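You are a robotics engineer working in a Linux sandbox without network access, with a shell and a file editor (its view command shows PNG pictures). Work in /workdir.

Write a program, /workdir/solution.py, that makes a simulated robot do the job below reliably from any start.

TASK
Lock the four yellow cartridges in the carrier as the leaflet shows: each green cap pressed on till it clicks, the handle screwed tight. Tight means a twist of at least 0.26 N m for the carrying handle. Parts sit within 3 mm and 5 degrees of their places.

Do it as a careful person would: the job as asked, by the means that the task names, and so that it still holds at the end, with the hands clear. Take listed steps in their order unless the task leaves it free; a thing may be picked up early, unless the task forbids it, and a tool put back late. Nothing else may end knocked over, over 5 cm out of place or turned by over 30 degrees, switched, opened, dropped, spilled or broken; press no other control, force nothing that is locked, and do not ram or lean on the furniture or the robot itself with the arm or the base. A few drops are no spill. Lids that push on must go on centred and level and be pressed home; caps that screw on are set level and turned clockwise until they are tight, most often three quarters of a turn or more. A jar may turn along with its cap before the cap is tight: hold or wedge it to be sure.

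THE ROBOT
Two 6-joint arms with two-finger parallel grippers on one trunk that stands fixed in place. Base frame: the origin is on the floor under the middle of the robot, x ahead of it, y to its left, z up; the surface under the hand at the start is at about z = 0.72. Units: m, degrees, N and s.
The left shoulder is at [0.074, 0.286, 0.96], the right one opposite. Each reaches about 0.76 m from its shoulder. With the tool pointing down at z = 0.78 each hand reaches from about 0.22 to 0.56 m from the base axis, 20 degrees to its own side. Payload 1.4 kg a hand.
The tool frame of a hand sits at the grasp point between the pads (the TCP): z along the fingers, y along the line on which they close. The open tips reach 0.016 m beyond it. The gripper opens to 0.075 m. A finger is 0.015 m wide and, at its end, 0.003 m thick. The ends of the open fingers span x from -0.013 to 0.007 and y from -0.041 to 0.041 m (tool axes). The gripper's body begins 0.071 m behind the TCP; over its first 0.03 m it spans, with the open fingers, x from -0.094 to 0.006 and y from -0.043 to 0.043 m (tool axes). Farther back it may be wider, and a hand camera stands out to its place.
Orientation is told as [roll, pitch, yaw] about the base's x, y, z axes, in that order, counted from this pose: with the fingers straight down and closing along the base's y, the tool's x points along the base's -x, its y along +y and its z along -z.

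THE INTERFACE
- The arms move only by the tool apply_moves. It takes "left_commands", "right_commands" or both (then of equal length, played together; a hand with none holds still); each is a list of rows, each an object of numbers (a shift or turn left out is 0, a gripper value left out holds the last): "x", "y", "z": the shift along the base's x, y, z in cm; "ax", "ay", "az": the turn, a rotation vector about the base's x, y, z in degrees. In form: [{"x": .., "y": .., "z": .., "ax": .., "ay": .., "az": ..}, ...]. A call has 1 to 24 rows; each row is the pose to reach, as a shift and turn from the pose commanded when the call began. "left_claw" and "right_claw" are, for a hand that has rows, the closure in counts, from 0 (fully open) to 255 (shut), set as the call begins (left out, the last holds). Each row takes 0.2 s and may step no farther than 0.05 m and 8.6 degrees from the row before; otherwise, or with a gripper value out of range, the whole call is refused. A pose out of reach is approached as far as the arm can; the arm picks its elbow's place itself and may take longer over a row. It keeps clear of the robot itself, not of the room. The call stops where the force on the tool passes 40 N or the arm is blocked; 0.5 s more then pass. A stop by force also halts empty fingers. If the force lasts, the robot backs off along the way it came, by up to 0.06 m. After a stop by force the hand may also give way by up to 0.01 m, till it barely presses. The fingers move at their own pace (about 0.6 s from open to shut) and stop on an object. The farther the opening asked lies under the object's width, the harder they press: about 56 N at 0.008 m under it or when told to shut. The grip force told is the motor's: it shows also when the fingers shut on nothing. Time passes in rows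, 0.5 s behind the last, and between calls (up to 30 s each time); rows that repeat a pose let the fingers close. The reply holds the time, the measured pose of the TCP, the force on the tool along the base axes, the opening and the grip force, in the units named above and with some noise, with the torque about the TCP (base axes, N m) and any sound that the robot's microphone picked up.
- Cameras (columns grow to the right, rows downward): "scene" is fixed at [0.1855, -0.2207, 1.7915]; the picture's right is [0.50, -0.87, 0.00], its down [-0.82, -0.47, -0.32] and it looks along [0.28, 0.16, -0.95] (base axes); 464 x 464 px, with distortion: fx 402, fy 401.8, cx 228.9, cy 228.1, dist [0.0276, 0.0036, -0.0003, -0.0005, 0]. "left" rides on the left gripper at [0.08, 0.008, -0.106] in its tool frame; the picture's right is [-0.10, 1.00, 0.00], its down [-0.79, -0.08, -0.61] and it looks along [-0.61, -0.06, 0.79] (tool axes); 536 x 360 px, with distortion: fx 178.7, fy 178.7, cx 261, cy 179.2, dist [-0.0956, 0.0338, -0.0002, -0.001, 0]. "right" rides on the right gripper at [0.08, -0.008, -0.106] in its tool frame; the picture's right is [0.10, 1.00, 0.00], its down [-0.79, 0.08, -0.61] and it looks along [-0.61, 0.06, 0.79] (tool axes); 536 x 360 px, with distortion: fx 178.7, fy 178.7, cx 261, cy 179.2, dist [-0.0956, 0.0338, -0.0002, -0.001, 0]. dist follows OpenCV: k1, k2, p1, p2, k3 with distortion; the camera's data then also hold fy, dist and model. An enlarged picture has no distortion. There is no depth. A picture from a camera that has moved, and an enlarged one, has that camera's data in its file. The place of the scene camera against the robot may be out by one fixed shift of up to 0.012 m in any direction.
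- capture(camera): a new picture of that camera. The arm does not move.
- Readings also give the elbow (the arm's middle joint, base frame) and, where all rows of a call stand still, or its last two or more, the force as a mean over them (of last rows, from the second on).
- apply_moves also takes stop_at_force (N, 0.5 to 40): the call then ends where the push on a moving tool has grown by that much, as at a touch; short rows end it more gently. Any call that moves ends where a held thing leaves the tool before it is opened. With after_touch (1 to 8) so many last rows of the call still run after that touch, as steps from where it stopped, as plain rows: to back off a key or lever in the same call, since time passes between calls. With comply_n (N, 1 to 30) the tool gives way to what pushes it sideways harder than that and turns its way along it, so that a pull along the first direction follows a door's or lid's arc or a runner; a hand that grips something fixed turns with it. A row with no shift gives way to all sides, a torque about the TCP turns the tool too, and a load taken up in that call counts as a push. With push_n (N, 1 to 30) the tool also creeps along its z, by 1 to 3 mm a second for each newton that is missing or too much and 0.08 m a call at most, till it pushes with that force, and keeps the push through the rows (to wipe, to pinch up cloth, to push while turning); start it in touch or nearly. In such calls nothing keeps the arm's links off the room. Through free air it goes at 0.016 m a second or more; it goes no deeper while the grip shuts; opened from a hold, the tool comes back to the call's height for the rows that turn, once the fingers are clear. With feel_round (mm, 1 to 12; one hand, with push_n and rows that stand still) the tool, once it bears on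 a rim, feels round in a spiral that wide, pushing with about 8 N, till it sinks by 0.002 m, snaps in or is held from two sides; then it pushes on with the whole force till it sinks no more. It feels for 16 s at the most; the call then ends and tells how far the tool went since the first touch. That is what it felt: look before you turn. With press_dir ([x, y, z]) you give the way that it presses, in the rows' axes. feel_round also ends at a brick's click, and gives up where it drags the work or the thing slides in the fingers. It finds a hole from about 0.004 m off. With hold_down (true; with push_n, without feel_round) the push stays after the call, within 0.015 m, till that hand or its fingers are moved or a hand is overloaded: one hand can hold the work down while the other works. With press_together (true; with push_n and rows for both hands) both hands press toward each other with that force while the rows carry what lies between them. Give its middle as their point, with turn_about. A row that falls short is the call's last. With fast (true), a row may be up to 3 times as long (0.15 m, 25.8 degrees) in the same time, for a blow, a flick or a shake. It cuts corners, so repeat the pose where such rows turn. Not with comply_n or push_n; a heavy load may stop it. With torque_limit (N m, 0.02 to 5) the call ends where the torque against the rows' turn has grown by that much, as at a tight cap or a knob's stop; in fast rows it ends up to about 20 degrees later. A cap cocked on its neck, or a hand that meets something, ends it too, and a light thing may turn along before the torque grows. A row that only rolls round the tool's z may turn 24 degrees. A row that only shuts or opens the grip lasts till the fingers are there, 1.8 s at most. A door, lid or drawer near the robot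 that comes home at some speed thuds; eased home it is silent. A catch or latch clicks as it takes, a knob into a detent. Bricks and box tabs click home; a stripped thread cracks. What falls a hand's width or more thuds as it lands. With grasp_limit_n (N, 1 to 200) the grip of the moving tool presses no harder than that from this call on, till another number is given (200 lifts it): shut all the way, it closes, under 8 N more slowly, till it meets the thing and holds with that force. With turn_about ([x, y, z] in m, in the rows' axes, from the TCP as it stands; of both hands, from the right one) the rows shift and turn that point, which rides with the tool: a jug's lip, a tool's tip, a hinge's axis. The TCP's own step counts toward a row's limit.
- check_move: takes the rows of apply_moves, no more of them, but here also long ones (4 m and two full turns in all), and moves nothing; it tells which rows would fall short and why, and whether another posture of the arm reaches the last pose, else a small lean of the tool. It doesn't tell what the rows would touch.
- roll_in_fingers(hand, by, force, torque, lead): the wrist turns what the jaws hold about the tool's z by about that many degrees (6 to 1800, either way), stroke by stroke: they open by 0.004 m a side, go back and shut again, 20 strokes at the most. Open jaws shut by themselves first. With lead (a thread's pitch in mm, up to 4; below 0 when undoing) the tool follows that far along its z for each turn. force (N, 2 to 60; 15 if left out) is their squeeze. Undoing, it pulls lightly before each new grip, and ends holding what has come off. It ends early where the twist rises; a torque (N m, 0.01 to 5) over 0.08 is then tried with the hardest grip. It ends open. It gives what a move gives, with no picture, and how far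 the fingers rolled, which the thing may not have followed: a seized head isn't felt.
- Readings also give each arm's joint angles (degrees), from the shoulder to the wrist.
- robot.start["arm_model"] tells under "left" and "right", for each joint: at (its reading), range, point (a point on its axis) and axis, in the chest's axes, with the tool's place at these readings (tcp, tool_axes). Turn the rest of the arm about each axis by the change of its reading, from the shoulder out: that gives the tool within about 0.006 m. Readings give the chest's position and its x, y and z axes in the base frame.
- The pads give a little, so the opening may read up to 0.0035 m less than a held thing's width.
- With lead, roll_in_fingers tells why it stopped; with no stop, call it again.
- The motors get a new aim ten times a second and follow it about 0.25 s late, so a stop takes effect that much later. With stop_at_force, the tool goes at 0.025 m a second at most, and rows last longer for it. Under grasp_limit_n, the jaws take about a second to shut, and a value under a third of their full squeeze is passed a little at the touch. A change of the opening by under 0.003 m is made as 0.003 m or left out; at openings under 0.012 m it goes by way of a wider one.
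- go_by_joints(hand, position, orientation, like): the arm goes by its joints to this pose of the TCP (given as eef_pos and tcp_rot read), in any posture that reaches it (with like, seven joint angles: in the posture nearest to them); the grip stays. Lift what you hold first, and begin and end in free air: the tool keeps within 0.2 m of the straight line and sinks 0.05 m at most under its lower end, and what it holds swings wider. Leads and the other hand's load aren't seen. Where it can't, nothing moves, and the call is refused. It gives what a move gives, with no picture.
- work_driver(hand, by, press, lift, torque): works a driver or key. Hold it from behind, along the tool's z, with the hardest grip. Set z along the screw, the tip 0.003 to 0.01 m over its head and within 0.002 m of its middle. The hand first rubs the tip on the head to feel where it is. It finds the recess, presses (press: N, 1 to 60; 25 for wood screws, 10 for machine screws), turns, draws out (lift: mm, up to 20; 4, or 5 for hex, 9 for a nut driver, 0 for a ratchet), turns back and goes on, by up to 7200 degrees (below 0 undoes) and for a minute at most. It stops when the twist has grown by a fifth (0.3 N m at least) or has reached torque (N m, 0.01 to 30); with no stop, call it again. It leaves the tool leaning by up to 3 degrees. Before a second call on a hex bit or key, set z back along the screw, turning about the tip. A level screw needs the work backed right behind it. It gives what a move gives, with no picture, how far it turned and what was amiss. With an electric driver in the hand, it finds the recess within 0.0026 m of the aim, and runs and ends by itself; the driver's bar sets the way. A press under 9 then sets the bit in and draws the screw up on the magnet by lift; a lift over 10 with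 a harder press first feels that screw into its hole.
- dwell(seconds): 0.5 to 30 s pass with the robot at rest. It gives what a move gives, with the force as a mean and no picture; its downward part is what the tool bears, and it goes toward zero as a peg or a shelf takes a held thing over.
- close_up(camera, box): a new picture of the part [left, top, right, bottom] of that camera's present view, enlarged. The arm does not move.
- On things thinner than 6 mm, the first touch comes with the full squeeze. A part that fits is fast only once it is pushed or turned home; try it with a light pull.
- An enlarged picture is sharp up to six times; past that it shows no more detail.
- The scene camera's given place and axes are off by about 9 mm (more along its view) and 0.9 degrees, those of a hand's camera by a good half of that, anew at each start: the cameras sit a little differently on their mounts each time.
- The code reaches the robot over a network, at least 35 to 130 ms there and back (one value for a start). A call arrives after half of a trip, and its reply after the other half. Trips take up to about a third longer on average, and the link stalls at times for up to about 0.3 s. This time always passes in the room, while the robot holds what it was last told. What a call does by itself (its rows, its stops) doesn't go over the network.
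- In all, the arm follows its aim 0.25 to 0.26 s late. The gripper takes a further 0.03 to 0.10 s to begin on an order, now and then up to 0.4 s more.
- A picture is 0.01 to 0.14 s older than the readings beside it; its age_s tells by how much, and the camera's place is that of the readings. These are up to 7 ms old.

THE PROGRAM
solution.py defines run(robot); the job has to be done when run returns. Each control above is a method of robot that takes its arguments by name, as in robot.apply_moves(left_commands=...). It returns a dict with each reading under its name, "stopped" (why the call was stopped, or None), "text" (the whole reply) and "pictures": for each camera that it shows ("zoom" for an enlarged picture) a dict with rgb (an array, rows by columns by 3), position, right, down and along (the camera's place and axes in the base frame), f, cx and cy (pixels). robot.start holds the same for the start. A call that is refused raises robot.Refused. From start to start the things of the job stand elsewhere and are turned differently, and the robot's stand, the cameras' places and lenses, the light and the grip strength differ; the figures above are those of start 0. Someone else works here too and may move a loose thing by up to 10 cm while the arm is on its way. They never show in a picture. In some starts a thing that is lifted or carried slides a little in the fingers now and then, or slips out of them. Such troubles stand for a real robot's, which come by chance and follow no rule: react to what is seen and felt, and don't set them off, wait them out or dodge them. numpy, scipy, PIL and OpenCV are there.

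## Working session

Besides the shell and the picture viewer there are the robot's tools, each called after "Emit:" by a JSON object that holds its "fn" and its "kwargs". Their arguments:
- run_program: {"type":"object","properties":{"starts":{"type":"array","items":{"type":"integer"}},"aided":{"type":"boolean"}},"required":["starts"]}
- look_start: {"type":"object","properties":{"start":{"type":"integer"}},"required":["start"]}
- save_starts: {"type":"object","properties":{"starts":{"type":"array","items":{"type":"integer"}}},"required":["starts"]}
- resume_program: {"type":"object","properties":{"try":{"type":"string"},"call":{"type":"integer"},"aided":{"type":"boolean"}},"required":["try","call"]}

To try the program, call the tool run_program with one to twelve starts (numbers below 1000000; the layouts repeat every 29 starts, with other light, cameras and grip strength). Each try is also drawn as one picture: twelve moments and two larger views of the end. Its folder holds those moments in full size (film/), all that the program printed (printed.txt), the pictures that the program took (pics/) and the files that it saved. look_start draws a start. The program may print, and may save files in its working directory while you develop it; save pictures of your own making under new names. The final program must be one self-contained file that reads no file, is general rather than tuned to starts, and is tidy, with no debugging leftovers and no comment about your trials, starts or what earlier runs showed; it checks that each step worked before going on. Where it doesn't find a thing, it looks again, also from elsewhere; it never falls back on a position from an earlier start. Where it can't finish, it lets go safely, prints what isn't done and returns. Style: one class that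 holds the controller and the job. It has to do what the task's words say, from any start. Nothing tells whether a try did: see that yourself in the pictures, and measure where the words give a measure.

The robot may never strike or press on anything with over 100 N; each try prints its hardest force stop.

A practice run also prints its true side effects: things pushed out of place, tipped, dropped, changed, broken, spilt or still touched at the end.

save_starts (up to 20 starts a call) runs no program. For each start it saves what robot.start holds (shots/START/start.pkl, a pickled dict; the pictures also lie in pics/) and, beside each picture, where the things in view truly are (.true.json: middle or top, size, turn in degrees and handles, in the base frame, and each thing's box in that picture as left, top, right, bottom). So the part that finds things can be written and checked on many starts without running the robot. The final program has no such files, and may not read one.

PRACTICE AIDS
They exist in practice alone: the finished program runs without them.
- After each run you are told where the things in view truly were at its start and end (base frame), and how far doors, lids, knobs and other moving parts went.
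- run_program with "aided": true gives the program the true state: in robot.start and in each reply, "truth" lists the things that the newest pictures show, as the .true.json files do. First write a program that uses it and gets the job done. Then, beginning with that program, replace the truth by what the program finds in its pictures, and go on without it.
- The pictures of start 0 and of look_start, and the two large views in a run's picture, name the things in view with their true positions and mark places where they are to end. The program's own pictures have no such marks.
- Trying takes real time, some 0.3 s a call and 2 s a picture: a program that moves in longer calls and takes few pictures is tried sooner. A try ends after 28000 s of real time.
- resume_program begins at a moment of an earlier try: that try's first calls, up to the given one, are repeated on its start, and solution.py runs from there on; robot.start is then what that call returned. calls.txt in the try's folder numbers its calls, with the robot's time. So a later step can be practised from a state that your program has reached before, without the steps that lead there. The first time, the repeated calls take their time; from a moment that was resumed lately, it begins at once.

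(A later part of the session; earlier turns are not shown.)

```bash
cd /workdir && ls && ls my my/src runs && wc -l my/src/* && cat solution.py
```

```text
my
pics
runs
shots
solution.py
start0
my:
__pycache__
a.png
b.png
ba.py
build.py
c.png
cams.py
cams5.pkl
cams8.pkl
colours.pkl
dev.py
dim.json
dim2.json
dims.py
err.py
err2.py
job.py
kin0.py
lib.py
mont.py
ortho.py
pick_survey.py
sfm.py
src
sub.py
t_col.py
t_col2.py
t_crop.py
t_find.py
vis.py

my/src:
10_head.py
20_parts.py
30_vision.py
40_core.py
50_find.py
60_move.py
70_hands.py

runs:
002_start0
003_start0
004_start5
004_start8
005_start7
005_start8
005_start9
006_start11
007_start0
008_start0
008_start3
008_start4
009_start1
009_start10
009_start12
009_start13
009_start14
009_start15
009_start19
009_start6
010_start7
011_start7
  180 my/src/10_head.py
  109 my/src/20_parts.py
  235 my/src/30_vision.py
  221 my/src/40_core.py
  149 my/src/50_find.py
  153 my/src/60_move.py
  146 my/src/70_hands.py
 1193 total
import sys; sys.path.insert(0,'/workdir/my')
from dev import *
def run(robot):
    J=Dev(robot);J.at=26;J.restore_from('/workdir/runs/010_start7/survey.pkl')
    for a in J.arms: a.load=(6,UP,0);a.view.load=a.load
    for k,p in enumerate(POCKETS):
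        seat=shift(*p,7.4*MM)
        goal=Record(pose=J.pose(J.carrier)@seat,hover=0.04,period=1,cost=0);t0=time.process_time()
        plans=[(J.plan(t,J.pose(t),[goal]),t) for t in J.of_kind(CARTRIDGE) if not t.done]
        print([p and round(p.cost,2) for p,t in plans],round(time.process_time()-t0,1))
        plan,t=min([x for x in plans if x[0]],key=lambda x:x[0].cost);a=plan.arm
        print(a.name,'h',plan.grasp[2,3],'tilt',180-lean(plan.grasp)/DEG)
        if not J.take(t,plan): print('take failed');return
        J.stay(a,3);J.state(a,'lifted');J.look(a,t)
        R=J.carry(a,goal)
        if R is None: print('no carry');J.save('fail');return
        for h in (28,13,0,-0.1):
            G=shift(z=h*MM)@J.pose(J.carrier)@seat@R@inv(t.pose)
            if h<0: J.bear(a,-2)
            J.glide(a,G,0.006,touching=h<20)
            if h>20: J.settle(a,G)
            J.stay(a,2);J.state(a,f'h{h}',G);J.look(a,t)
        J.bear(a,0);J.let_go(a,J.carrier,1);t.done=True;J.look(a,t)
    J.save('cans')
```

```bash
cd /workdir/my/src && cat 10_head.py 20_parts.py
```

```text
"""Lock four gas cartridges in their carrier: cartridges, yoke plate, stem caps, carrying handle.

The hand cameras match the outlines of the parts. One Kalman filter takes these matches and
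keeps both the poses of the parts and the errors of the arms, so that all moves are planned in
true poses. Lengths are in metres and angles in radians; tables of dimensions are in millimetres.
"""
from functools import lru_cache
from itertools import product
from types import SimpleNamespace as Record

import cv2
import numpy as np
from numpy.linalg import inv, norm
from scipy.sparse.csgraph import dijkstra
from scipy.spatial import ConvexHull
from scipy.spatial.distance import cdist
from scipy.spatial.transform import Rotation

MM = 1e-3
DEG = np.pi / 180
X, Y, Z = range(3)
EYE = np.eye(4)
UP = np.array([0.0, 0.0, 1.0])


# ---------------------------------------------------------------- poses

def frame(place, axes=np.eye(3)):
    """Pose matrix; this and the other pose helpers also take stacks."""
    place = np.asarray(place, float)
    pose = np.zeros(np.broadcast_shapes(place.shape[:-1], axes.shape[:-2]) + (4, 4))
    pose[..., :3, :3], pose[..., :3, 3], pose[..., 3, 3] = axes, place, 1
    return pose


def shift(x=0.0, y=0.0, z=0.0):
    return frame(np.stack(np.broadcast_arrays(x, y, z), -1))


def turn(axis, angle):
    pose = np.zeros(np.shape(angle) + (4, 4)) + EYE
    a, b = (axis + 1) % 3, (axis + 2) % 3
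    pose[..., a, a] = pose[..., b, b] = np.cos(angle)
    pose[..., b, a], pose[..., a, b] = np.sin(angle), -np.sin(angle)
    return pose


def twist(step):
    """Pose for a step given as rotation vector and shift."""
    return frame(step[..., 3:], Rotation.from_rotvec(step[..., :3]).as_matrix())


def untwist(pose):
    return np.concatenate([Rotation.from_matrix(pose[..., :3, :3]).as_rotvec(), pose[..., :3, 3]], -1)


def adjoint(pose):
    """Matrix that rewrites a small step of this frame as a step of its parent frame."""
    axes = pose[:3, :3]
    return np.block([[axes, 0 * axes], [np.cross(pose[:3, 3], axes.T).T, axes]])


def apply(pose, points):
    return points @ np.swapaxes(pose[..., :3, :3], -1, -2) + pose[..., None, :3, 3]


def between(start, end, shares):
    """Poses on the straight way from start to end."""
    return start @ twist(np.multiply.outer(shares, untwist(inv(start) @ end)))


def lean(pose):
    """Angle between the z axis of a pose and the vertical."""
    return np.arccos(np.clip(pose[..., 2, 2], -1, 1))


def heading(pose):
    return np.arctan2(pose[..., 1, 0], pose[..., 0, 0])


def pointing(yaw, tilt):
    """Tool axes with the fingers tilted from straight down toward the heading yaw."""
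    return turn(Z, yaw) @ turn(Y, np.pi - tilt)


def ramp(value, low, high):
    return np.clip((value - low) / (high - low), 0, 1)


# ---------------------------------------------------------------- the arms

SIDES = {"left": 1, "right": -1}
JOINTS = [((0, 0, 0), Z), ((0.02, 0, 0), Y), ((0, 0, 0.264), Y),
          ((0.245, 0, 0.06), Y), ((0.074, 0, 0), Z), ((0, 0, 0), X)]
FLANGE = shift(0.1663, 0, -0.044) @ turn(Y, 90 * DEG)
JOINT_LOW = np.array([-110, -70, -54, -84, -82, -113]) * DEG
JOINT_HIGH = np.array([110, 112, 80, 84, 82, 113]) * DEG
JOINT_LEVERS = np.array([0.45, 0.45, 0.4, 0.25, 0.2, 0.12])
LINK_MASSES = [(1, (0, 0, 0.13), 1.47), (2, (0.12, 0, 0.054), 0.98), (3, (0.05, 0, 0), 0.47),
               (4, (0, 0, 0), 0.4), (6, (-0.044, 0, -0.09), 0.6)]
JOINT_STIFFNESS = np.array([80, 80, 80, 10, 10, 10])
FULL_OPENING = 75 * MM
PARKED = np.array([0, -20, 10, 75, 0, 0]) * DEG
OUTLOOKS = np.array([[-35, 15, -5, 70, 30, 30], [-55, 0, 20, 60, 40, 105], [-5, 20, -15, 75, 15, 90],
                     [-35, 20, -10, 60, -45, 10], [-25, 35, -30, 75, -40, -100]]) * DEG  # for the left arm

# What is unknown about an arm: joint offsets, joint softness (per N m), the seats of the
# shoulder and of the camera, and a small wander of the tool that fades as the arm moves.
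OFFSETS, SOFTNESS, SHOULDER, MOUNT, WANDER = (slice(i, i + 6) for i in range(0, 30, 6))
ERROR_MEAN = np.r_[np.zeros(6), np.array([0, 0.04, 0.07, 0.25, 0.7, 0.7]) * DEG, np.zeros(18)]
ERROR_SPREAD = np.r_[np.array([0.3, 1, 1, 2.5, 2.5, 2.5, 0.01, 0.03, 0.04, 0.2, 0.4, 0.4]) * DEG,
                     np.repeat([0.3 * DEG, 7 * MM, 0.45 * DEG, 4 * MM, 0.15 * DEG, 0.6 * MM], 3)]


def link_poses(joints):
    """Poses of the six links and the tool in the shoulder's frame."""
    pose, poses = EYE, []
    for i, (offset, axis) in enumerate(JOINTS):
        pose = pose @ frame(offset) @ turn(axis, joints[..., i])
        poses.append(pose)
    return np.stack(poses + [pose @ FLANGE], -3)


def joints_for(tool):
    """Joint angles that put the tool at a pose in the shoulder's frame; a straight elbow if too far."""
    wrist = tool @ inv(FLANGE)
    swing = np.arctan2(wrist[..., 1, 3], wrist[..., 0, 3])
    wrist = turn(Z, -swing) @ wrist
    pitch = np.arctan2(-wrist[..., 2, 0], wrist[..., 0, 0])
    out = wrist[..., 0, 3] - 0.02 - 0.074 * np.cos(pitch)
    up = wrist[..., 2, 3] + 0.074 * np.sin(pitch)
    upper, fore, span = 0.264, np.hypot(0.245, 0.06), np.hypot(out, up)
    rise = np.arctan2(out, up) - np.arccos(np.clip((upper ** 2 + span ** 2 - fore ** 2) / (2 * upper * span), -1, 1))
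    dip = np.arctan2(upper * np.cos(rise) - up, out - upper * np.sin(rise)) + np.arctan2(0.06, 0.245)
    return np.stack([swing, rise, dip - rise, pitch - dip, np.arcsin(np.clip(wrist[..., 1, 0], -1, 1)),
                     np.arctan2(-wrist[..., 1, 2], wrist[..., 1, 1])], -1)


def joint_room(joints):
    """Angle by which the joints keep within their ranges."""
    return np.minimum(joints - JOINT_LOW, JOINT_HIGH - joints).min(-1)


def weight_torques(joints, masses):
    """Torques on the joints from masses, each given as link, place on the link and mass."""
    links = link_poses(joints)
    axes = np.stack([links[..., i, :3, axis] for i, (_, axis) in enumerate(JOINTS)], -2)
    torques = 0
    for link, place, mass in masses:
        lever = apply(links[..., link, :, :], np.array([place])) - links[..., :6, :3, 3]
        moment = lever[..., 0] * axes[..., 1] - lever[..., 1] * axes[..., 0]
        torques = torques + 9.81 * mass * moment * (np.arange(6) <= link)
    return torques


@lru_cache(maxsize=64)
def arm_lumps(side, opening):
    """The convex lumps of an arm, from the shoulder out: each a link and balls (x, y, z, radius) that cover it."""
    finger = []
    for z in (14.5, 10, 5, 0, -6, -13, -21, -30, -40, -52):
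        radius = np.interp(z, [-55, -15, 16], [11, 3, 1.5])
        back = np.interp(z - radius, [-60, -40, 16], [-94, -50, -6])
        across = np.linspace(back + radius, 6 - radius, 2 if z > 2 else 3 if z > -25 else 4)
        finger += [(x, opening / MM / 2 + radius, z, radius) for x in across]
    lumps = [(1, [(0, 0, z, 45) for z in (90, 150, 210, 264)]),
             (2, [(x, 0, 60, 38) for x in (20, 75, 130, 185, 245)]),
             (3, [(35, 0, 30, 38), (74, 0, 60, 36), (74, 0, 15, 36)]),
             (6, [(89, 8 * side, -118, 21)] + [(x, 4 * side, -120, 9) for x in (0, 20, 40, 60)]),
             (6, [(-44, 0, z, 31) for z in (-100, -130, -160)]),
             (6, [(x, y, -75, 13) for x in (-84, -64, -44, -24, -4) for y in (-30, -10, 10, 30)]),
             (6, finger), (6, np.multiply(finger, [1, -1, 1, 1]))]
    return [(link, np.array(balls, float) * MM) for link, balls in lumps]


def wrap(balls, pose=EYE):
    """Convex hull of balls: its corners and its planes."""
    ways = np.array(list(product((-1, 1), repeat=3))) * 0.75
    hull = ConvexHull(apply(pose, (balls[:, None, :3] + (balls[:, None, 3:] + MM) * ways).reshape(-1, 3)))
    return hull.points[hull.vertices], hull.equations


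# ---------------------------------------------------------------- the parts

OTHER, BLUE, GREEN, YELLOW, BLACK, STEEL = range(6)
TABLE_TOP, BOARD_TOP = 0.72, 0.735
BOARD_MIDDLE, BOARD_HALF = np.array([-0.02, 0]), np.array([0.165, 0.44])  # seen from the carrier
POCKETS = np.array([[40, -40], [40, 40], [-40, -40], [-40, 40]]) * MM


def lathe(profile, paint, at=EYE, smooth=()):
    """Solid of revolution from (radius, height) corners; the smooth corners show no edge."""
    profile = np.array(profile, float) * MM
    return Record(profile=profile, paint=np.broadcast_to(paint, len(profile) - 1), at=at, smooth=smooth)


def plate(half, corner, thickness, hole=0):
    """Square plate with round corners and perhaps a hole over each pocket."""
    return Record(profile=None, half=half * MM, corner=corner * MM, top=thickness * MM, hole=hole * MM, at=EYE)


def block(half_x, half_y, low, high, corner=0, at=EYE):
    """Obstacle: a box whose upright edges are rounded."""
    return Record(half=np.array([half_x, half_y, (high - low) / 2]) * MM, corner=corner * MM,
                  at=at @ shift(z=(low + high) / 2 * MM))


def drum(radius, low, high, at=EYE):
    return block(radius, radius, low, high, radius, at)


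def block_distance(box, points):
    """Signed distance from a block of points given in its own frame."""
    over = np.abs(points) - box.half
    x, y, z = over[..., 0] + box.corner, over[..., 1] + box.corner, over[..., 2]
    side = np.hypot(np.maximum(x, 0), np.maximum(y, 0)) + np.minimum(np.maximum(x, y), 0) - box.corner
    return np.hypot(np.maximum(side, 0), np.maximum(z, 0)) + np.minimum(np.maximum(side, z), 0)


def block_skin(box):
    """Points spread over the surface of a block."""
    grid = np.array(list(product(*(np.linspace(-1, 1, max(2, int(2 * half / 0.02) + 2)) for half in box.half))))
    points = grid[np.abs(grid).max(1) == 1] * box.half
    core = np.clip(points[:, :2], box.corner - box.half[:2], box.half[:2] - box.corner)
    out = points[:, :2] - core
    points[:, :2] = core + out * np.minimum(1, box.corner / (norm(out, axis=1, keepdims=True) + 1e-9))
    return apply(box.at, points)


def part(name, colour, middle, mass, solids, blocks, rests):
    """A kind of part; rests are its stable poses over a point of a flat top, the usual one first."""
    return Record(name=name, colour=colour, middle=np.array([0, 0, middle * MM]), mass=mass, solids=solids,
                  blocks=blocks, rests=rests, skin=np.vstack([block_skin(box) for box in blocks]))


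def lying(height, tilt, middle):
    return shift(z=height * MM) @ turn(X, tilt * DEG) @ shift(z=-middle * MM)


BAR = shift(z=40.5 * MM) @ turn(Y, 90 * DEG)
CARRIER = part(
    "carrier", BLUE, 20, 0.5,
    [plate(82.3, 30, 7.4), lathe([(9, 7.4), (9, 180), (3.8, 180), (3.8, 216), (0, 216)], STEEL)]
    + [lathe([(38.6, 7.4), (38.6, 28.8), (35.5, 28.8), (33.9, 26.3), (33.9, 7.4)], BLUE, shift(*at), smooth=(2,))
       for at in POCKETS],
    [block(81, 81, 0, 30, 35), drum(9, 0, 180), drum(4.5, 180, 216)], [EYE])
CARTRIDGE = part(
    "cartridge", YELLOW, 85, 0.37,
    [lathe([(0, 0), (33, 0), (33, 3), (32.55, 3), (32.55, 158.6), (33.2, 158.6), (33.2, 163), (29, 165), (24, 173),
            (16, 178), (19.5, 180), (16.5, 182), (5.5, 182), (5.5, 184), (2, 184), (2, 191), (0, 191)],
           [STEEL] * 3 + [YELLOW] + [STEEL] * 12)],
    [drum(33, 0, 166), drum(21, 166, 182), drum(4, 182, 191)], [EYE, lying(33, 90, 85)])
YOKE = part(
    "yoke plate", BLUE, 6, 0.12,
    [plate(75, 14, 4, 24.4), lathe([(14.9, 4), (14.9, 26), (4.5, 26), (4.5, 0)], BLUE)],
    [block(75, 75, 0, 4, 13), drum(15, 4, 26)], [shift(z=10 * MM)])
CAP = part(
    "cap", GREEN, 9, 0.005,
    [lathe([(0, 0), (12.4, 0), (12.4, 1), (10.9, 16.4), (0, 16.4)], GREEN, smooth=(2,))],
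    [drum(12.4, 0, 18)], [EYE])
HANDLE = part(
    "handle", BLACK, 25, 0.04,
    [lathe([(0, 0), (16, 0), (16, 14), (11, 14), (11, 40.5), (0, 40.5)], BLACK),
     lathe([(0, -29), (6.5, -29), (8.5, -27), (8.5, 27), (6.5, 29), (0, 29)], BLACK, BAR)],
    [drum(16, 0, 14), drum(11, 14, 40), drum(8.5, -29, 29, BAR)], [lying(12.6, 103, 25), EYE])


YAWS = turn(Z, np.arange(36) * 10 * DEG)


def holds(kind, width, opening, approach, choices, yaws=range(36)):
    """Give a part its grasps, each a height and a tilt of the tool, a slide along the fingers and a cost."""
    kind.width, kind.opening, kind.approach, kind.yaws = width * MM, opening * MM, approach * MM, list(yaws)
    balls = np.vstack([balls for _, balls in arm_lumps(1, kind.opening)[3:]])
    kind.grasps, kind.costs = [], []
    for height, tilt, slide, cost in choices:
        grasp = shift(z=height * MM) @ turn(Z, 90 * DEG) @ pointing(0, tilt * DEG) @ shift(z=-slide * MM)
        gaps = np.min([block_distance(box, apply(inv(box.at) @ grasp, balls[:, :3])) for box in kind.blocks], 0)
        if (gaps - balls[:, 3] > np.where(balls[:, 2] > -0.06, 2.5, 7) * MM).all():
            kind.grasps.append(grasp)
            kind.costs.append(cost)
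    kind.grasps, kind.costs = np.array(kind.grasps), np.array(kind.costs)


holds(CARTRIDGE, 65, 75, 85, [(height, tilt, 0, abs(height - 142) / 60 + (abs(tilt - 25) / 70) ** 2)
                             for height in (148, 138, 120, 100, 85) for tilt in range(-50, 101, 10)])
holds(YOKE, 30, 55, 55, [(height, tilt, slide, (tilt / 60) ** 2 + slide / 20)
                        for height, slide in ((17, 5), (17, 8)) for tilt in range(-20, 51, 5)])
holds(CAP, 23, 45, 55, [(11, tilt, slide, (tilt / 60) ** 2 + slide / 20) for slide in (6, 9) for tilt in range(-40, 76, 5)])
```

```bash
cd /workdir/my/src && cat 30_vision.py 40_core.py
```

```text
# ---------------------------------------------------------------- pictures

def likeness(rgb):
    """How much each white-balanced pixel looks like each paint, from 0 to 1."""
    red, green, blue = np.moveaxis(rgb, -1, 0)
    total = red + green + blue + 12
    warm, leafy = (red - blue) / total, (green - (red + blue) / 2) / total
    is_blue = ramp(-warm - leafy, 0.05, 0.2)
    is_green = ramp(leafy - 0.5 * warm, 0.04, 0.2)
    is_yellow = ramp(warm + 3 * leafy, 0.31, 0.5) * ramp(warm, 0.1, 0.25)
    is_grey = ramp(np.abs(warm) + np.abs(leafy), 0.125, 0.065)
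    return np.stack([0 * total, is_blue, is_green, is_yellow, is_grey * ramp(total, 350, 250), is_grey], -1)


def project(view, points):
    """Pixels of points given in the camera's frame; far outside the picture if the lens can't see them."""
    depth = np.maximum(points[..., 2], 1e-4)
    x, y = points[..., 0] / depth, points[..., 1] / depth
    r2 = np.minimum(x * x + y * y, 9)
    k1, k2, p1, p2, k3 = view.distortion
    gain = 1 + r2 * (k1 + r2 * (k2 + r2 * k3))
    x, y = x * gain + 2 * p1 * x * y + p2 * (r2 + 2 * x * x), y * gain + p1 * (r2 + 2 * y * y) + 2 * p2 * x * y
    return np.clip(np.stack([x, y], -1) * view.focal + view.centre, -9000, 9000)


def sample(image, pixels, border=cv2.BORDER_REPLICATE):
    return cv2.remap(image, pixels.astype(np.float32), None, cv2.INTER_LINEAR, borderMode=border)


def ray_hits(solid, eye, rays):
    """Multiple of each ray at which it first meets a solid (all in the solid's frame), and the paint there."""
    with np.errstate(all="ignore"):
        if solid.profile is None:
            depth = (np.array([0, solid.top]) - eye[2]) / rays[:, 2:]
            spot = np.abs(eye[:2] + depth[..., None] * rays[:, None, :2])
            inside = norm(np.maximum(spot - solid.half + solid.corner, 0), axis=2) < solid.corner
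            inside &= (norm(spot - POCKETS[1], axis=2) >= solid.hole) & (depth > 0)
            return np.where(inside, depth, np.inf).min(1), np.full(len(rays), BLUE)
        (r0, z0), (r1, z1) = solid.profile[:-1].T, solid.profile[1:].T
        flat = z0 == z1
        slope = np.where(flat, 0, (r1 - r0) / (z1 - z0))
        rise, radius = rays[:, 2:], r0 + slope * (eye[2] - z0)
        square, mixed = (rays[:, :2] ** 2).sum(1, keepdims=True), rays[:, :2] @ eye[:2, None]
        a, b = square - (slope * rise) ** 2, mixed - radius * slope * rise
        root = np.sqrt(b * b - a * (eye[:2] @ eye[:2] - radius ** 2))
        depth = np.full(a.shape, np.inf)
        for hit in ((-b - root) / a, (-b + root) / a):
            z = eye[2] + hit * rise
            depth = np.where(((z - z0) * (z - z1) <= 0) & (hit > 0) & (hit < depth), hit, depth)
        hit = (z0 - eye[2]) / rise
        r = np.sqrt(eye[:2] @ eye[:2] + 2 * hit * mixed + hit * hit * square)
        depth = np.where(flat, np.where(((r - r0) * (r - r1) <= 0) & (hit > 0), hit, np.inf), depth)
        return depth.min(1), solid.paint[depth.argmin(1)]


def cast(scene, rays):
    """First hits of rays from the origin in a scene of (pose, part) pairs: depths and paints."""
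    depth, paint = np.full(len(rays), np.inf), np.full(len(rays), OTHER)
    ways = rays / norm(rays, axis=1, keepdims=True)
    for pose, kind in scene:
        middle = apply(pose, kind.skin.mean(0))[0]
        size = norm(kind.skin - kind.skin.mean(0), axis=1).max() + 5 * MM
        near = np.flatnonzero(middle @ middle - (ways @ middle) ** 2 < size ** 2)
        for solid in kind.solids if len(near) else ():
            back = inv(pose @ solid.at)
            hit, colour = ray_hits(solid, back[:3, 3], rays[near] @ back[:3, :3].T)
            paint[near] = np.where(hit < depth[near], colour, paint[near])
            depth[near] = np.minimum(hit, depth[near])
    return depth, paint


def ring(radius, step):
    count = int(np.clip(2 * np.pi * radius / step, 16, 120))
    return turn(Z, (np.arange(count) + 0.5) * 2 * np.pi / count)[:, :3, 0]


def edge_rows(points, along, outward, paint):
    return np.column_stack([*np.broadcast_arrays(points, along, outward), np.broadcast_to(paint, len(points))])


def plate_edges(solid, eye, step):
    """Edges of a plate as seen from eye, in rows of point, direction, outward direction and paint."""
    straight = solid.half - solid.corner
    round_ = ring(solid.corner, step)
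    points, normals = [round_ * solid.corner + np.sign(round_) * straight], [round_]
    line = np.linspace(-straight, straight, int(2 * straight / step) + 2)[:, None]
    for out in turn(Z, np.arange(4) * 90 * DEG)[:, :3, 0]:
        points.append(out * solid.half + line * np.cross(UP, out))
        normals.append(out + 0 * line)
    for pocket in POCKETS if solid.hole else ():
        points.append(ring(solid.hole, step) * solid.hole + [*pocket, 0])
        normals.append(-ring(solid.hole, step))
    points, normals = np.vstack(points), np.vstack(normals)
    upper = (((eye - points) * normals).sum(1) > 0) != (eye[2] > solid.top)
    points[:, 2] = upper * solid.top
    return edge_rows(points, np.cross(UP, normals), normals + np.outer(2 * upper - 1, UP), BLUE)


def lathe_edges(solid, eye, step):
    """Edges of a solid of revolution as seen from eye, in the same rows."""
    corners, paint, rows = solid.profile, solid.paint, []
    slopes = np.diff(corners, axis=0) / norm(np.diff(corners, axis=0), axis=1, keepdims=True)
    normals = slopes[:, ::-1] * [1, -1]

    def swept(out, pair):
        return out * pair[..., :1] + UP * pair[..., 1:]

    for i in range(1, len(slopes)):
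        out = ring(corners[i, 0], step)
        points, along = swept(out, corners[i]), np.cross(UP, out)
        before, after = swept(out, normals[i - 1]), swept(out, normals[i])
        see_before, see_after = (((eye - points) * normal).sum(1) > 0 for normal in (before, after))
        convex = normals[i - 1] @ slopes[i] < 0
        if convex:
            rim = edge_rows(points, along, before + after, np.where(see_before, paint[i - 1], paint[i]))
            rows.append(rim[see_before != see_after])
        if paint[i - 1] != paint[i]:
            k, way, seen = (i, -1, see_after) if paint[i - 1] == STEEL else (i - 1, 1, see_before)
            border = edge_rows(points, along, way * swept(out, slopes[k]), paint[k])
            rows.append(border[see_before & see_after if convex else seen])
        elif convex and i not in solid.smooth and paint[i] != STEEL:
            rows.append(edge_rows(points, along, before, paint[i])[see_before & see_after])
    for i in np.flatnonzero(normals[:, 0] > 0.2):
        cosine = normals[i] @ (corners[i] - [0, eye[2]]) / (normals[i, 0] * norm(eye[:2]) + 1e-12)
        count = round(norm(corners[i + 1] - corners[i]) / step)
        line = corners[i] + np.outer(np.arange(count) + 0.5, corners[i + 1] - corners[i]) / max(count, 1)
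        for way in (1, -1) if abs(cosine) < 1 else ():
            out = turn(Z, np.arctan2(eye[1], eye[0]) + way * np.arccos(cosine))[:3, 0]
            rows.append(edge_rows(swept(out, line), swept(out, slopes[i]), swept(out, normals[i]), paint[i]))
    return np.vstack(rows)


def visible_edges(view, pose, kind, scene, hulls):
    """Points on the edges that a part should show, with their pixels and outward normals.

    The part's pose, the scene and the hulls of the robot are given in the camera's frame.
    """
    step = 6 * max(norm(apply(pose, kind.middle)), 0.08) / view.focal[0]
    rows = []
    for solid in kind.solids:
        edges = (plate_edges if solid.profile is None else lathe_edges)(solid, inv(pose @ solid.at)[:3, 3], step)
        edges[:, :9] = (edges[:, :9].reshape(-1, 3) @ solid.at[:3, :3].T).reshape(-1, 9)
        edges[:, :3] += solid.at[:3, 3]
        rows.append(edges)
    rows = np.vstack(rows)
    pixels = project(view, apply(pose, rows[:, :3]))
    rows = rows[((pixels > 4) & (pixels < np.array(view.image.shape[1::-1]) - 5)).all(1)]
    points, paint = apply(pose, rows[:, :3]), rows[:, 9].astype(int)
    pixels, distance = project(view, points), norm(points, axis=1)
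    along, outward = (project(view, points + 1e-4 * rows[:, i:i + 3] @ pose[:3, :3].T) - pixels for i in (3, 6))
    normals = along[:, ::-1] * [1, -1] / (norm(along, axis=1, keepdims=True) + 1e-12)
    normals *= np.where((normals * outward).sum(1, keepdims=True) < 0, -1, 1)
    aside = np.c_[normals, 0 * distance] * points[:, 2:] / view.focal[0] * 1.5
    depth, met = (found.reshape(2, -1) for found in cast(scene, np.vstack([points + aside, points - aside])))
    keep = depth[0] * distance > distance - 5 * MM - 2 * norm(aside, axis=1)
    keep &= (depth[1] * distance > distance - 60 * MM) & (met[1] == paint)
    keep &= (met[0] != paint) | (paint == BLUE) | (paint == GREEN)
    for _, planes in hulls:
        toward = (points + aside) @ planes[:, :3].T + 1e-12
        crossing = -planes[:, 3] / toward
        enter, leave = np.where(toward < 0, crossing, 0).max(1), np.where(toward > 0, crossing, np.inf).min(1)
        keep &= (enter > leave) | ((enter > 1) & (paint < BLACK))
    return Record(points=rows[keep, :3], pixels=pixels[keep], normals=normals[keep], paint=paint[keep],
                  inner=(met[0] == paint)[keep])


def seek_edges(view, edges, reach):
    """For each edge point, the offset along its normal of the best edge in the picture, and its strength."""
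    steps = np.arange(-int(reach) - 4, int(reach) + 5)
    line = edges.pixels[:, None] + steps[:, None] * edges.normals[:, None]
    along = edges.normals[:, None, ::-1] * [1, -1]
    colours = sum(sample(view.image, line + aside * along) for aside in (-1.5, 0, 1.5)) / 3
    change = norm(colours[:, 4:-2] - colours[:, 2:-4], axis=2)
    contrast = change / (colours[:, 3:-3].mean(2) + 20)
    like = np.take_along_axis(likeness(colours), edges.paint[:, None, None], 2)[..., 0]
    fits = np.where(edges.inner[:, None], like[:, :-6] * like[:, 6:], np.clip(like[:, :-6] - like[:, 6:], 0, 1))
    peak = np.pad((change[:, 1:-1] >= change[:, 2:]) & (change[:, 1:-1] > change[:, :-2]), ((0, 0), (1, 1)))
    strength, steps = ramp(contrast, 0, 0.12) * fits * peak, steps[3:-3]
    score = strength * (0.3 + 0.7 * ramp(contrast, 0, 0.5)) * np.exp(-(steps / reach) ** 2)
    row, best = np.arange(len(score)), score.argmax(1).clip(1, len(steps) - 2)
    low, mid, high = (change[row, best + i] for i in (-1, 0, 1))
    return steps[best] + np.clip(0.5 * (low - high) / (low - 2 * mid + high - 1e-6), -0.5, 0.5), strength[row, best]


def slide_edges(view, edges, colour, reach):
    """Shift in pixels that lays the whole outline best over a patch of its colour."""
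    outer = ~edges.inner & (edges.paint == colour)
    pixels, normals = edges.pixels[outer], edges.normals[outer]
    if not len(pixels):
        return np.zeros(2)
    shifts = np.array(list(product(np.linspace(-reach, reach, 25), repeat=2)))
    like, band = np.ascontiguousarray(view.like[..., colour]), max(2, reach / 12)
    score = sum(way * sample(like, pixels - way * band * normals + shifts[:, None]).mean(1) for way in (1, -1))
    return shifts[(score - 0.05 * (shifts ** 2).sum(1) / reach ** 2).argmax()]


def edge_slopes(view, pose, edges):
    """Pixels by which the edge points move outward with a step of the part, and with its seeming swell."""
    points = apply(pose, edges.points)
    moved = project(view, points[:, None] + 1e-5 * pose[:3, :3].T) - project(view, points)[:, None]
    slope = (moved * edges.normals[:, None]).sum(2) / 1e-5
    swell = np.hypot(0.3, 0.2 * MM * norm(slope, axis=1)) * ~edges.inner
    return np.c_[np.cross(edges.points, slope), slope, swell]


def edge_information(pose, slopes, offsets, weights):
    """What edge offsets tell of a part's pose, allowing for swell and for flaws of the model."""
    sight = inv(pose)[:3, 3]
    flaws = np.diag(np.repeat([0.15 * DEG, 0.2 * MM], 3) ** 2)
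    flaws[3:, 3:] += np.outer(sight, sight) * 0.004 ** 2
    nuisance = np.c_[slopes[:, :6] @ np.linalg.cholesky(flaws), slopes[:, 6]]
    both = np.c_[nuisance, slopes[:, :6], offsets]
    gram = both.T @ (both * weights[:, None])
    gram = gram[7:, 7:] - gram[7:, :7] @ np.linalg.solve(gram[:7, :7] + np.eye(7), gram[:7, 7:])
    return gram[:6, :6], gram[:6, 6]


CELL = 3 * MM
TABLE_CELLS = np.stack(np.meshgrid(np.arange(0.13, 0.86, CELL), np.arange(-0.54, 0.62, CELL), indexing="ij"), -1)


def footprints(kind, rest):
    """Headings of a part at rest, each with a filter that answers to its patch on a map of the table."""
    reach = int(norm(apply(rest, kind.skin)[:, :2], axis=1).max() / CELL) + 6
    cells = np.stack(np.meshgrid(*[np.arange(-reach, reach + 1) * CELL] * 2, indexing="ij"), -1)
    rays = np.c_[cells.reshape(-1, 2), np.full(cells.size // 2, -9.0)]
    level = lean(rest) % np.pi < DEG
    span = 360 if not level else 1 if kind.solids[0].profile is not None else 90
    for angle in (np.arange(0, span, 10) - 40) * DEG:
        paint = cast([(shift(z=-9.0) @ turn(Z, angle) @ rest, kind)], rays)[1].reshape(cells.shape[:2])
        inside = (paint != OTHER if level else paint == kind.colour).astype(np.uint8)
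        around = cv2.dilate(inside, np.ones((9, 9))) - cv2.dilate(inside, np.ones((3, 3)))
        yield angle, (inside / inside.sum() - 0.7 * around / around.sum()).astype(np.float32)


# ---------------------------------------------------------------- the job

class CarrierJob:
    """The controller of both arms and the job that it does."""

    def __init__(self, robot):
        self.robot = robot
        self.arms = []
        for i, (name, side) in enumerate(SIDES.items()):
            shoulder = shift(*robot.start["chest position"]) @ shift(0.06, 0.3 * side)
            self.arms.append(Record(name=name, side=side, slots=slice(30 * i, 30 * i + 30), shoulder=shoulder,
                                    errors=ERROR_MEAN.copy(), held=None, load=(6, UP, 0), aim=None, white=np.ones(3)))
        self.covariance = np.diag(np.tile(ERROR_SPREAD, 2) ** 2)
        self.things = []
        self.carrier = self.board = None
        self.body = [block(300, 480, 0, 905, at=shift(-0.13)), drum(50, 900, 1800, shift(-0.1))]
        self.furniture = [block(400, 700, 0, 950, at=shift(0.6))]
        self.read(robot.start)
        for arm in self.arms:
            arm.aim = arm.reading

    # ------------------------------------------------------------ where arms and things truly are

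    def read(self, reply):
        """Take the readings of a reply."""
        self.reply = reply
        for arm in self.arms:
            axes = Rotation.from_euler("xyz", reply[arm.name + "_tcp_rot"], degrees=True).as_matrix()
            arm.reading = frame(reply[arm.name + "_eef_pos"], axes) @ pointing(0, 0)
            joints = joints_for(inv(arm.shoulder) @ arm.reading)
            if arm.aim is not None:
                self.fade_wander(arm, np.abs(joints - arm.joints) @ JOINT_LEVERS)
            arm.joints, arm.opening = joints, reply[arm.name + "_width"]

    def fade_wander(self, arm, travel):
        kept, slots = np.exp(-travel / 0.2), np.arange(arm.slots.start, arm.slots.stop)[WANDER]
        arm.errors[WANDER] *= kept
        self.covariance[slots] *= kept
        self.covariance[:, slots] *= kept
        self.covariance[slots, slots] += (1 - kept ** 2) * ERROR_SPREAD[WANDER] ** 2

    def true_joints(self, arm):
        sag = arm.errors[SOFTNESS] * weight_torques(arm.joints, LINK_MASSES + [arm.load])
        return arm.joints + arm.errors[OFFSETS] + sag

    def true_links(self, arm, joints):
        links = arm.shoulder @ twist(arm.errors[SHOULDER]) @ link_poses(joints)
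        links[..., 6, :, :] = links[..., 6, :, :] @ twist(arm.errors[WANDER])
        return links

    def tool(self, arm):
        return self.true_links(arm, self.true_joints(arm))[6]

    def solve(self, arm, tool):
        """True joint angles for true poses of the tool."""
        return joints_for(inv(arm.shoulder @ twist(arm.errors[SHOULDER])) @ tool @ inv(twist(arm.errors[WANDER])))

    def tool_with_slopes(self, arm, joints, load, mount=None):
        """True pose of the tool, or of the camera on its mount, and how it changes with the unknowns."""
        errors = arm.errors + np.vstack([np.zeros(30), 1e-6 * np.eye(30)])
        joints = joints + errors[:, OFFSETS] + errors[:, SOFTNESS] * weight_torques(joints, LINK_MASSES + [load])
        poses = arm.shoulder @ twist(errors[:, SHOULDER]) @ link_poses(joints)[:, 6] @ twist(errors[:, WANDER])
        if mount is not None:
            poses = poses @ mount @ twist(errors[:, MOUNT])
        slopes = np.zeros((6, len(self.covariance)))
        slopes[:, arm.slots] = untwist(inv(poses[0]) @ poses[1:]).T / 1e-6
        return poses[0], slopes

    def pose_with_slopes(self, thing):
        """True pose of a thing, which may ride on an arm or on the carrier, and its slopes."""
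        if thing.on is None:
            under, slopes = EYE, np.zeros((6, len(self.covariance)))
        elif thing.on in self.arms:
            under, slopes = self.tool_with_slopes(thing.on, thing.on.joints, thing.on.load)
        else:
            under, slopes = self.pose_with_slopes(thing.on)
        slopes = adjoint(inv(thing.pose)) @ slopes
        slopes[:, thing.slots] += np.eye(6)
        return under @ thing.pose, slopes

    def pose(self, thing):
        if thing.on in self.arms:
            return self.tool(thing.on) @ thing.pose
        return thing.pose if thing.on is None else self.pose(thing.on) @ thing.pose

    def middle(self, thing):
        return apply(self.pose(thing), thing.kind.middle)[0]

    def new_thing(self, kind):
        count = len(self.covariance)
        self.covariance = np.pad(self.covariance, (0, 6))
        self.things.append(Record(slots=slice(count, count + 6), kind=kind, pose=EYE, on=None, done=False, match=None))
        return self.things[-1]

    def believe(self, thing, on, pose, turns, shifts, pivot=None):
        """Start afresh with a thing's pose on its support, with spreads (degrees, mm) along the support's axes."""
        thing.on, thing.pose = on, pose
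        self.covariance[thing.slots] = self.covariance[:, thing.slots] = 0
        self.doubt(thing, turns, shifts, pivot)

    def doubt(self, thing, turns, shifts, pivot=None):
        pivot = apply(thing.pose, thing.kind.middle)[0] if pivot is None else pivot
        spread = adjoint(inv(thing.pose) @ frame(pivot)) * np.r_[np.multiply(turns, DEG), np.multiply(shifts, MM)]
        self.covariance[thing.slots, thing.slots] += spread @ spread.T

    def correct(self, step):
        for arm in self.arms:
            arm.errors = arm.errors + step[arm.slots]
        for thing in self.things:
            thing.pose = thing.pose @ twist(step[thing.slots])

    # ------------------------------------------------------------ looking

    def balls(self, arm, joints=None, opening=None):
        """Middles and radii of the balls that cover an arm."""
        links = self.true_links(arm, self.true_joints(arm) if joints is None else joints)
        lumps = arm_lumps(arm.side, arm.opening if opening is None else opening)
        middles = np.concatenate([apply(links[..., link, :, :], balls[:, :3]) for link, balls in lumps], -2)
        return middles, np.concatenate([balls[:, 3] for _, balls in lumps])

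    def other(self, arm):
        return self.arms[arm is self.arms[0]]

    def camera(self, view):
        return self.tool_with_slopes(view.arm, view.joints, view.load, view.mount)

    def picture(self, arm, box=None):
        """A new view of a hand camera, whole or enlarged."""
        if box is None:
            shot = self.robot.capture(camera=arm.name)["pictures"][arm.name]
        else:
            shot = self.robot.close_up(camera=arm.name, box=[int(edge) for edge in box])["pictures"]["zoom"]
        axes = Rotation.from_matrix(np.c_[shot["right"], shot["down"], shot["along"]]).as_matrix()
        image = cv2.GaussianBlur(np.asarray(shot["rgb"] / arm.white, np.float32), (0, 0), 0.8)
        other = self.other(arm)
        links = self.true_links(other, self.true_joints(other))
        return Record(arm=arm, joints=arm.joints, load=arm.load, image=image, like=likeness(image),
                      mount=inv(arm.reading) @ frame(shot["position"], axes),
                      focal=np.array([shot["f"], shot.get("fy") or shot["f"]]),
                      centre=np.array([shot["cx"], shot["cy"]]),
                      distortion=np.zeros(5) if shot.get("dist") is None else shot["dist"],
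                      hand=[wrap(balls) for _, balls in arm_lumps(arm.side, arm.opening)[-4:]],
                      beside=[wrap(balls, links[link]) for link, balls in arm_lumps(other.side, other.opening)])

    def balance_white(self, view):
        """Take the camera's colour cast from the grey fingers."""
        mask = np.zeros(view.image.shape[:2], np.uint8)
        for corners, _ in self.robot_in(view, EYE)[2:4]:
            cv2.fillConvexPoly(mask, cv2.convexHull(project(view, corners).astype(np.int32)), 1)
        grey = view.image[cv2.erode(mask, np.ones((25, 25))) > 0] + 0.1
        view.arm.white = view.arm.white * np.median(grey / grey.mean(1, keepdims=True), 0)

    def robot_in(self, view, camera):
        """The hulls of the robot that may hide things in a view, in the camera's frame."""
        mount = view.mount @ twist(view.arm.errors[MOUNT])
        return [(apply(inv(eye), corners), planes @ eye)
                for eye, hulls in ((mount, view.hand), (camera, view.beside)) for corners, planes in hulls]

    def sightings(self, view, things):
        """For each of the things in a view: its pose seen from the camera, the slopes of that, its edges."""
        camera, camera_slopes = self.camera(view)
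        scene = [(inv(camera) @ self.pose(thing), thing.kind) for thing in self.things]
        hulls, found = self.robot_in(view, camera), []
        for thing in things:
            pose, slopes = self.pose_with_slopes(thing)
            pose = inv(camera) @ pose
            edges = visible_edges(view, pose, thing.kind, scene, hulls)
            if len(edges.points) >= 8:
                found.append(Record(thing=thing, pose=pose, edges=edges, edge_slopes=edge_slopes(view, pose, edges),
                                    slopes=slopes - adjoint(inv(pose)) @ camera_slopes))
        return found

    def measure(self, view, sighting, stage):
        """Seek the edges of a sighting, from stage to stage in a narrower band."""
        edges, outward = sighting.edges, sighting.edge_slopes[:, :6] @ sighting.slopes
        spread = np.sqrt(((outward @ self.covariance) * outward).sum(1).mean())
        sighting.finest = 2.5 + 0.6 * MM * np.median(norm(sighting.edge_slopes[:, 3:6], axis=1))
        sighting.reach = max(sighting.finest, min(3 * spread + 1, 45) * 0.55 ** stage)
        if stage == 0 and sighting.reach > 8:
            sighting.offsets = edges.normals @ slide_edges(view, edges, sighting.thing.kind.colour, sighting.reach)
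            sighting.strength = np.full(len(edges.points), 0.5)
        else:
            sighting.offsets, sighting.strength = seek_edges(view, edges, sighting.reach)
        sighting.misses = sighting.offsets

    def absorb(self, view, things):
        """Iterated Kalman update from a view. Leaves in each thing the share of its outline that matched."""
        count = len(self.covariance)
        moved, last = np.zeros(count), False
        for thing in things:
            thing.match = None
        for stage in range(9):
            sightings = self.sightings(view, things)
            for seen in sightings:
                self.measure(view, seen, stage)
                if last:
                    hits = (seen.strength > 0.25) & (np.abs(seen.offsets) < 0.55 * seen.finest)
                    outer = ~seen.edges.inner * np.where(seen.edges.paint == STEEL, 0.3, 1)
                    seen.thing.match = hits @ outer / outer.sum() if outer.sum() > 6 else None
            if last:
                sightings = [seen for seen in sightings if (seen.thing.match or 0) > 0.45]
            for softness in (1, 0.6, 0.45):
                information, pull = np.zeros((count, count)), np.zeros(count)
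                for seen in sightings:
                    weights = seen.strength / (1 + (seen.misses / (softness * seen.reach)) ** 2) ** 2
                    weights = weights * np.where(seen.edges.paint == STEEL, 0.3, 1) * (3 / seen.reach) ** 2
                    square, line = edge_information(seen.pose, seen.edge_slopes, seen.offsets, weights)
                    information += seen.slopes.T @ square @ seen.slopes
                    pull += seen.slopes.T @ line
                gain = np.linalg.solve(np.eye(count) + self.covariance @ information, self.covariance)
                step = gain @ (pull + information @ moved) - moved
                for seen in sightings:
                    seen.misses = seen.offsets - seen.edge_slopes[:, :6] @ seen.slopes @ step
            self.correct(step)
            moved += step
            if last:
                break
            last = stage == 7 or all(seen.reach <= seen.finest for seen in sightings)
        self.covariance = (gain + gain.T) / 2
```

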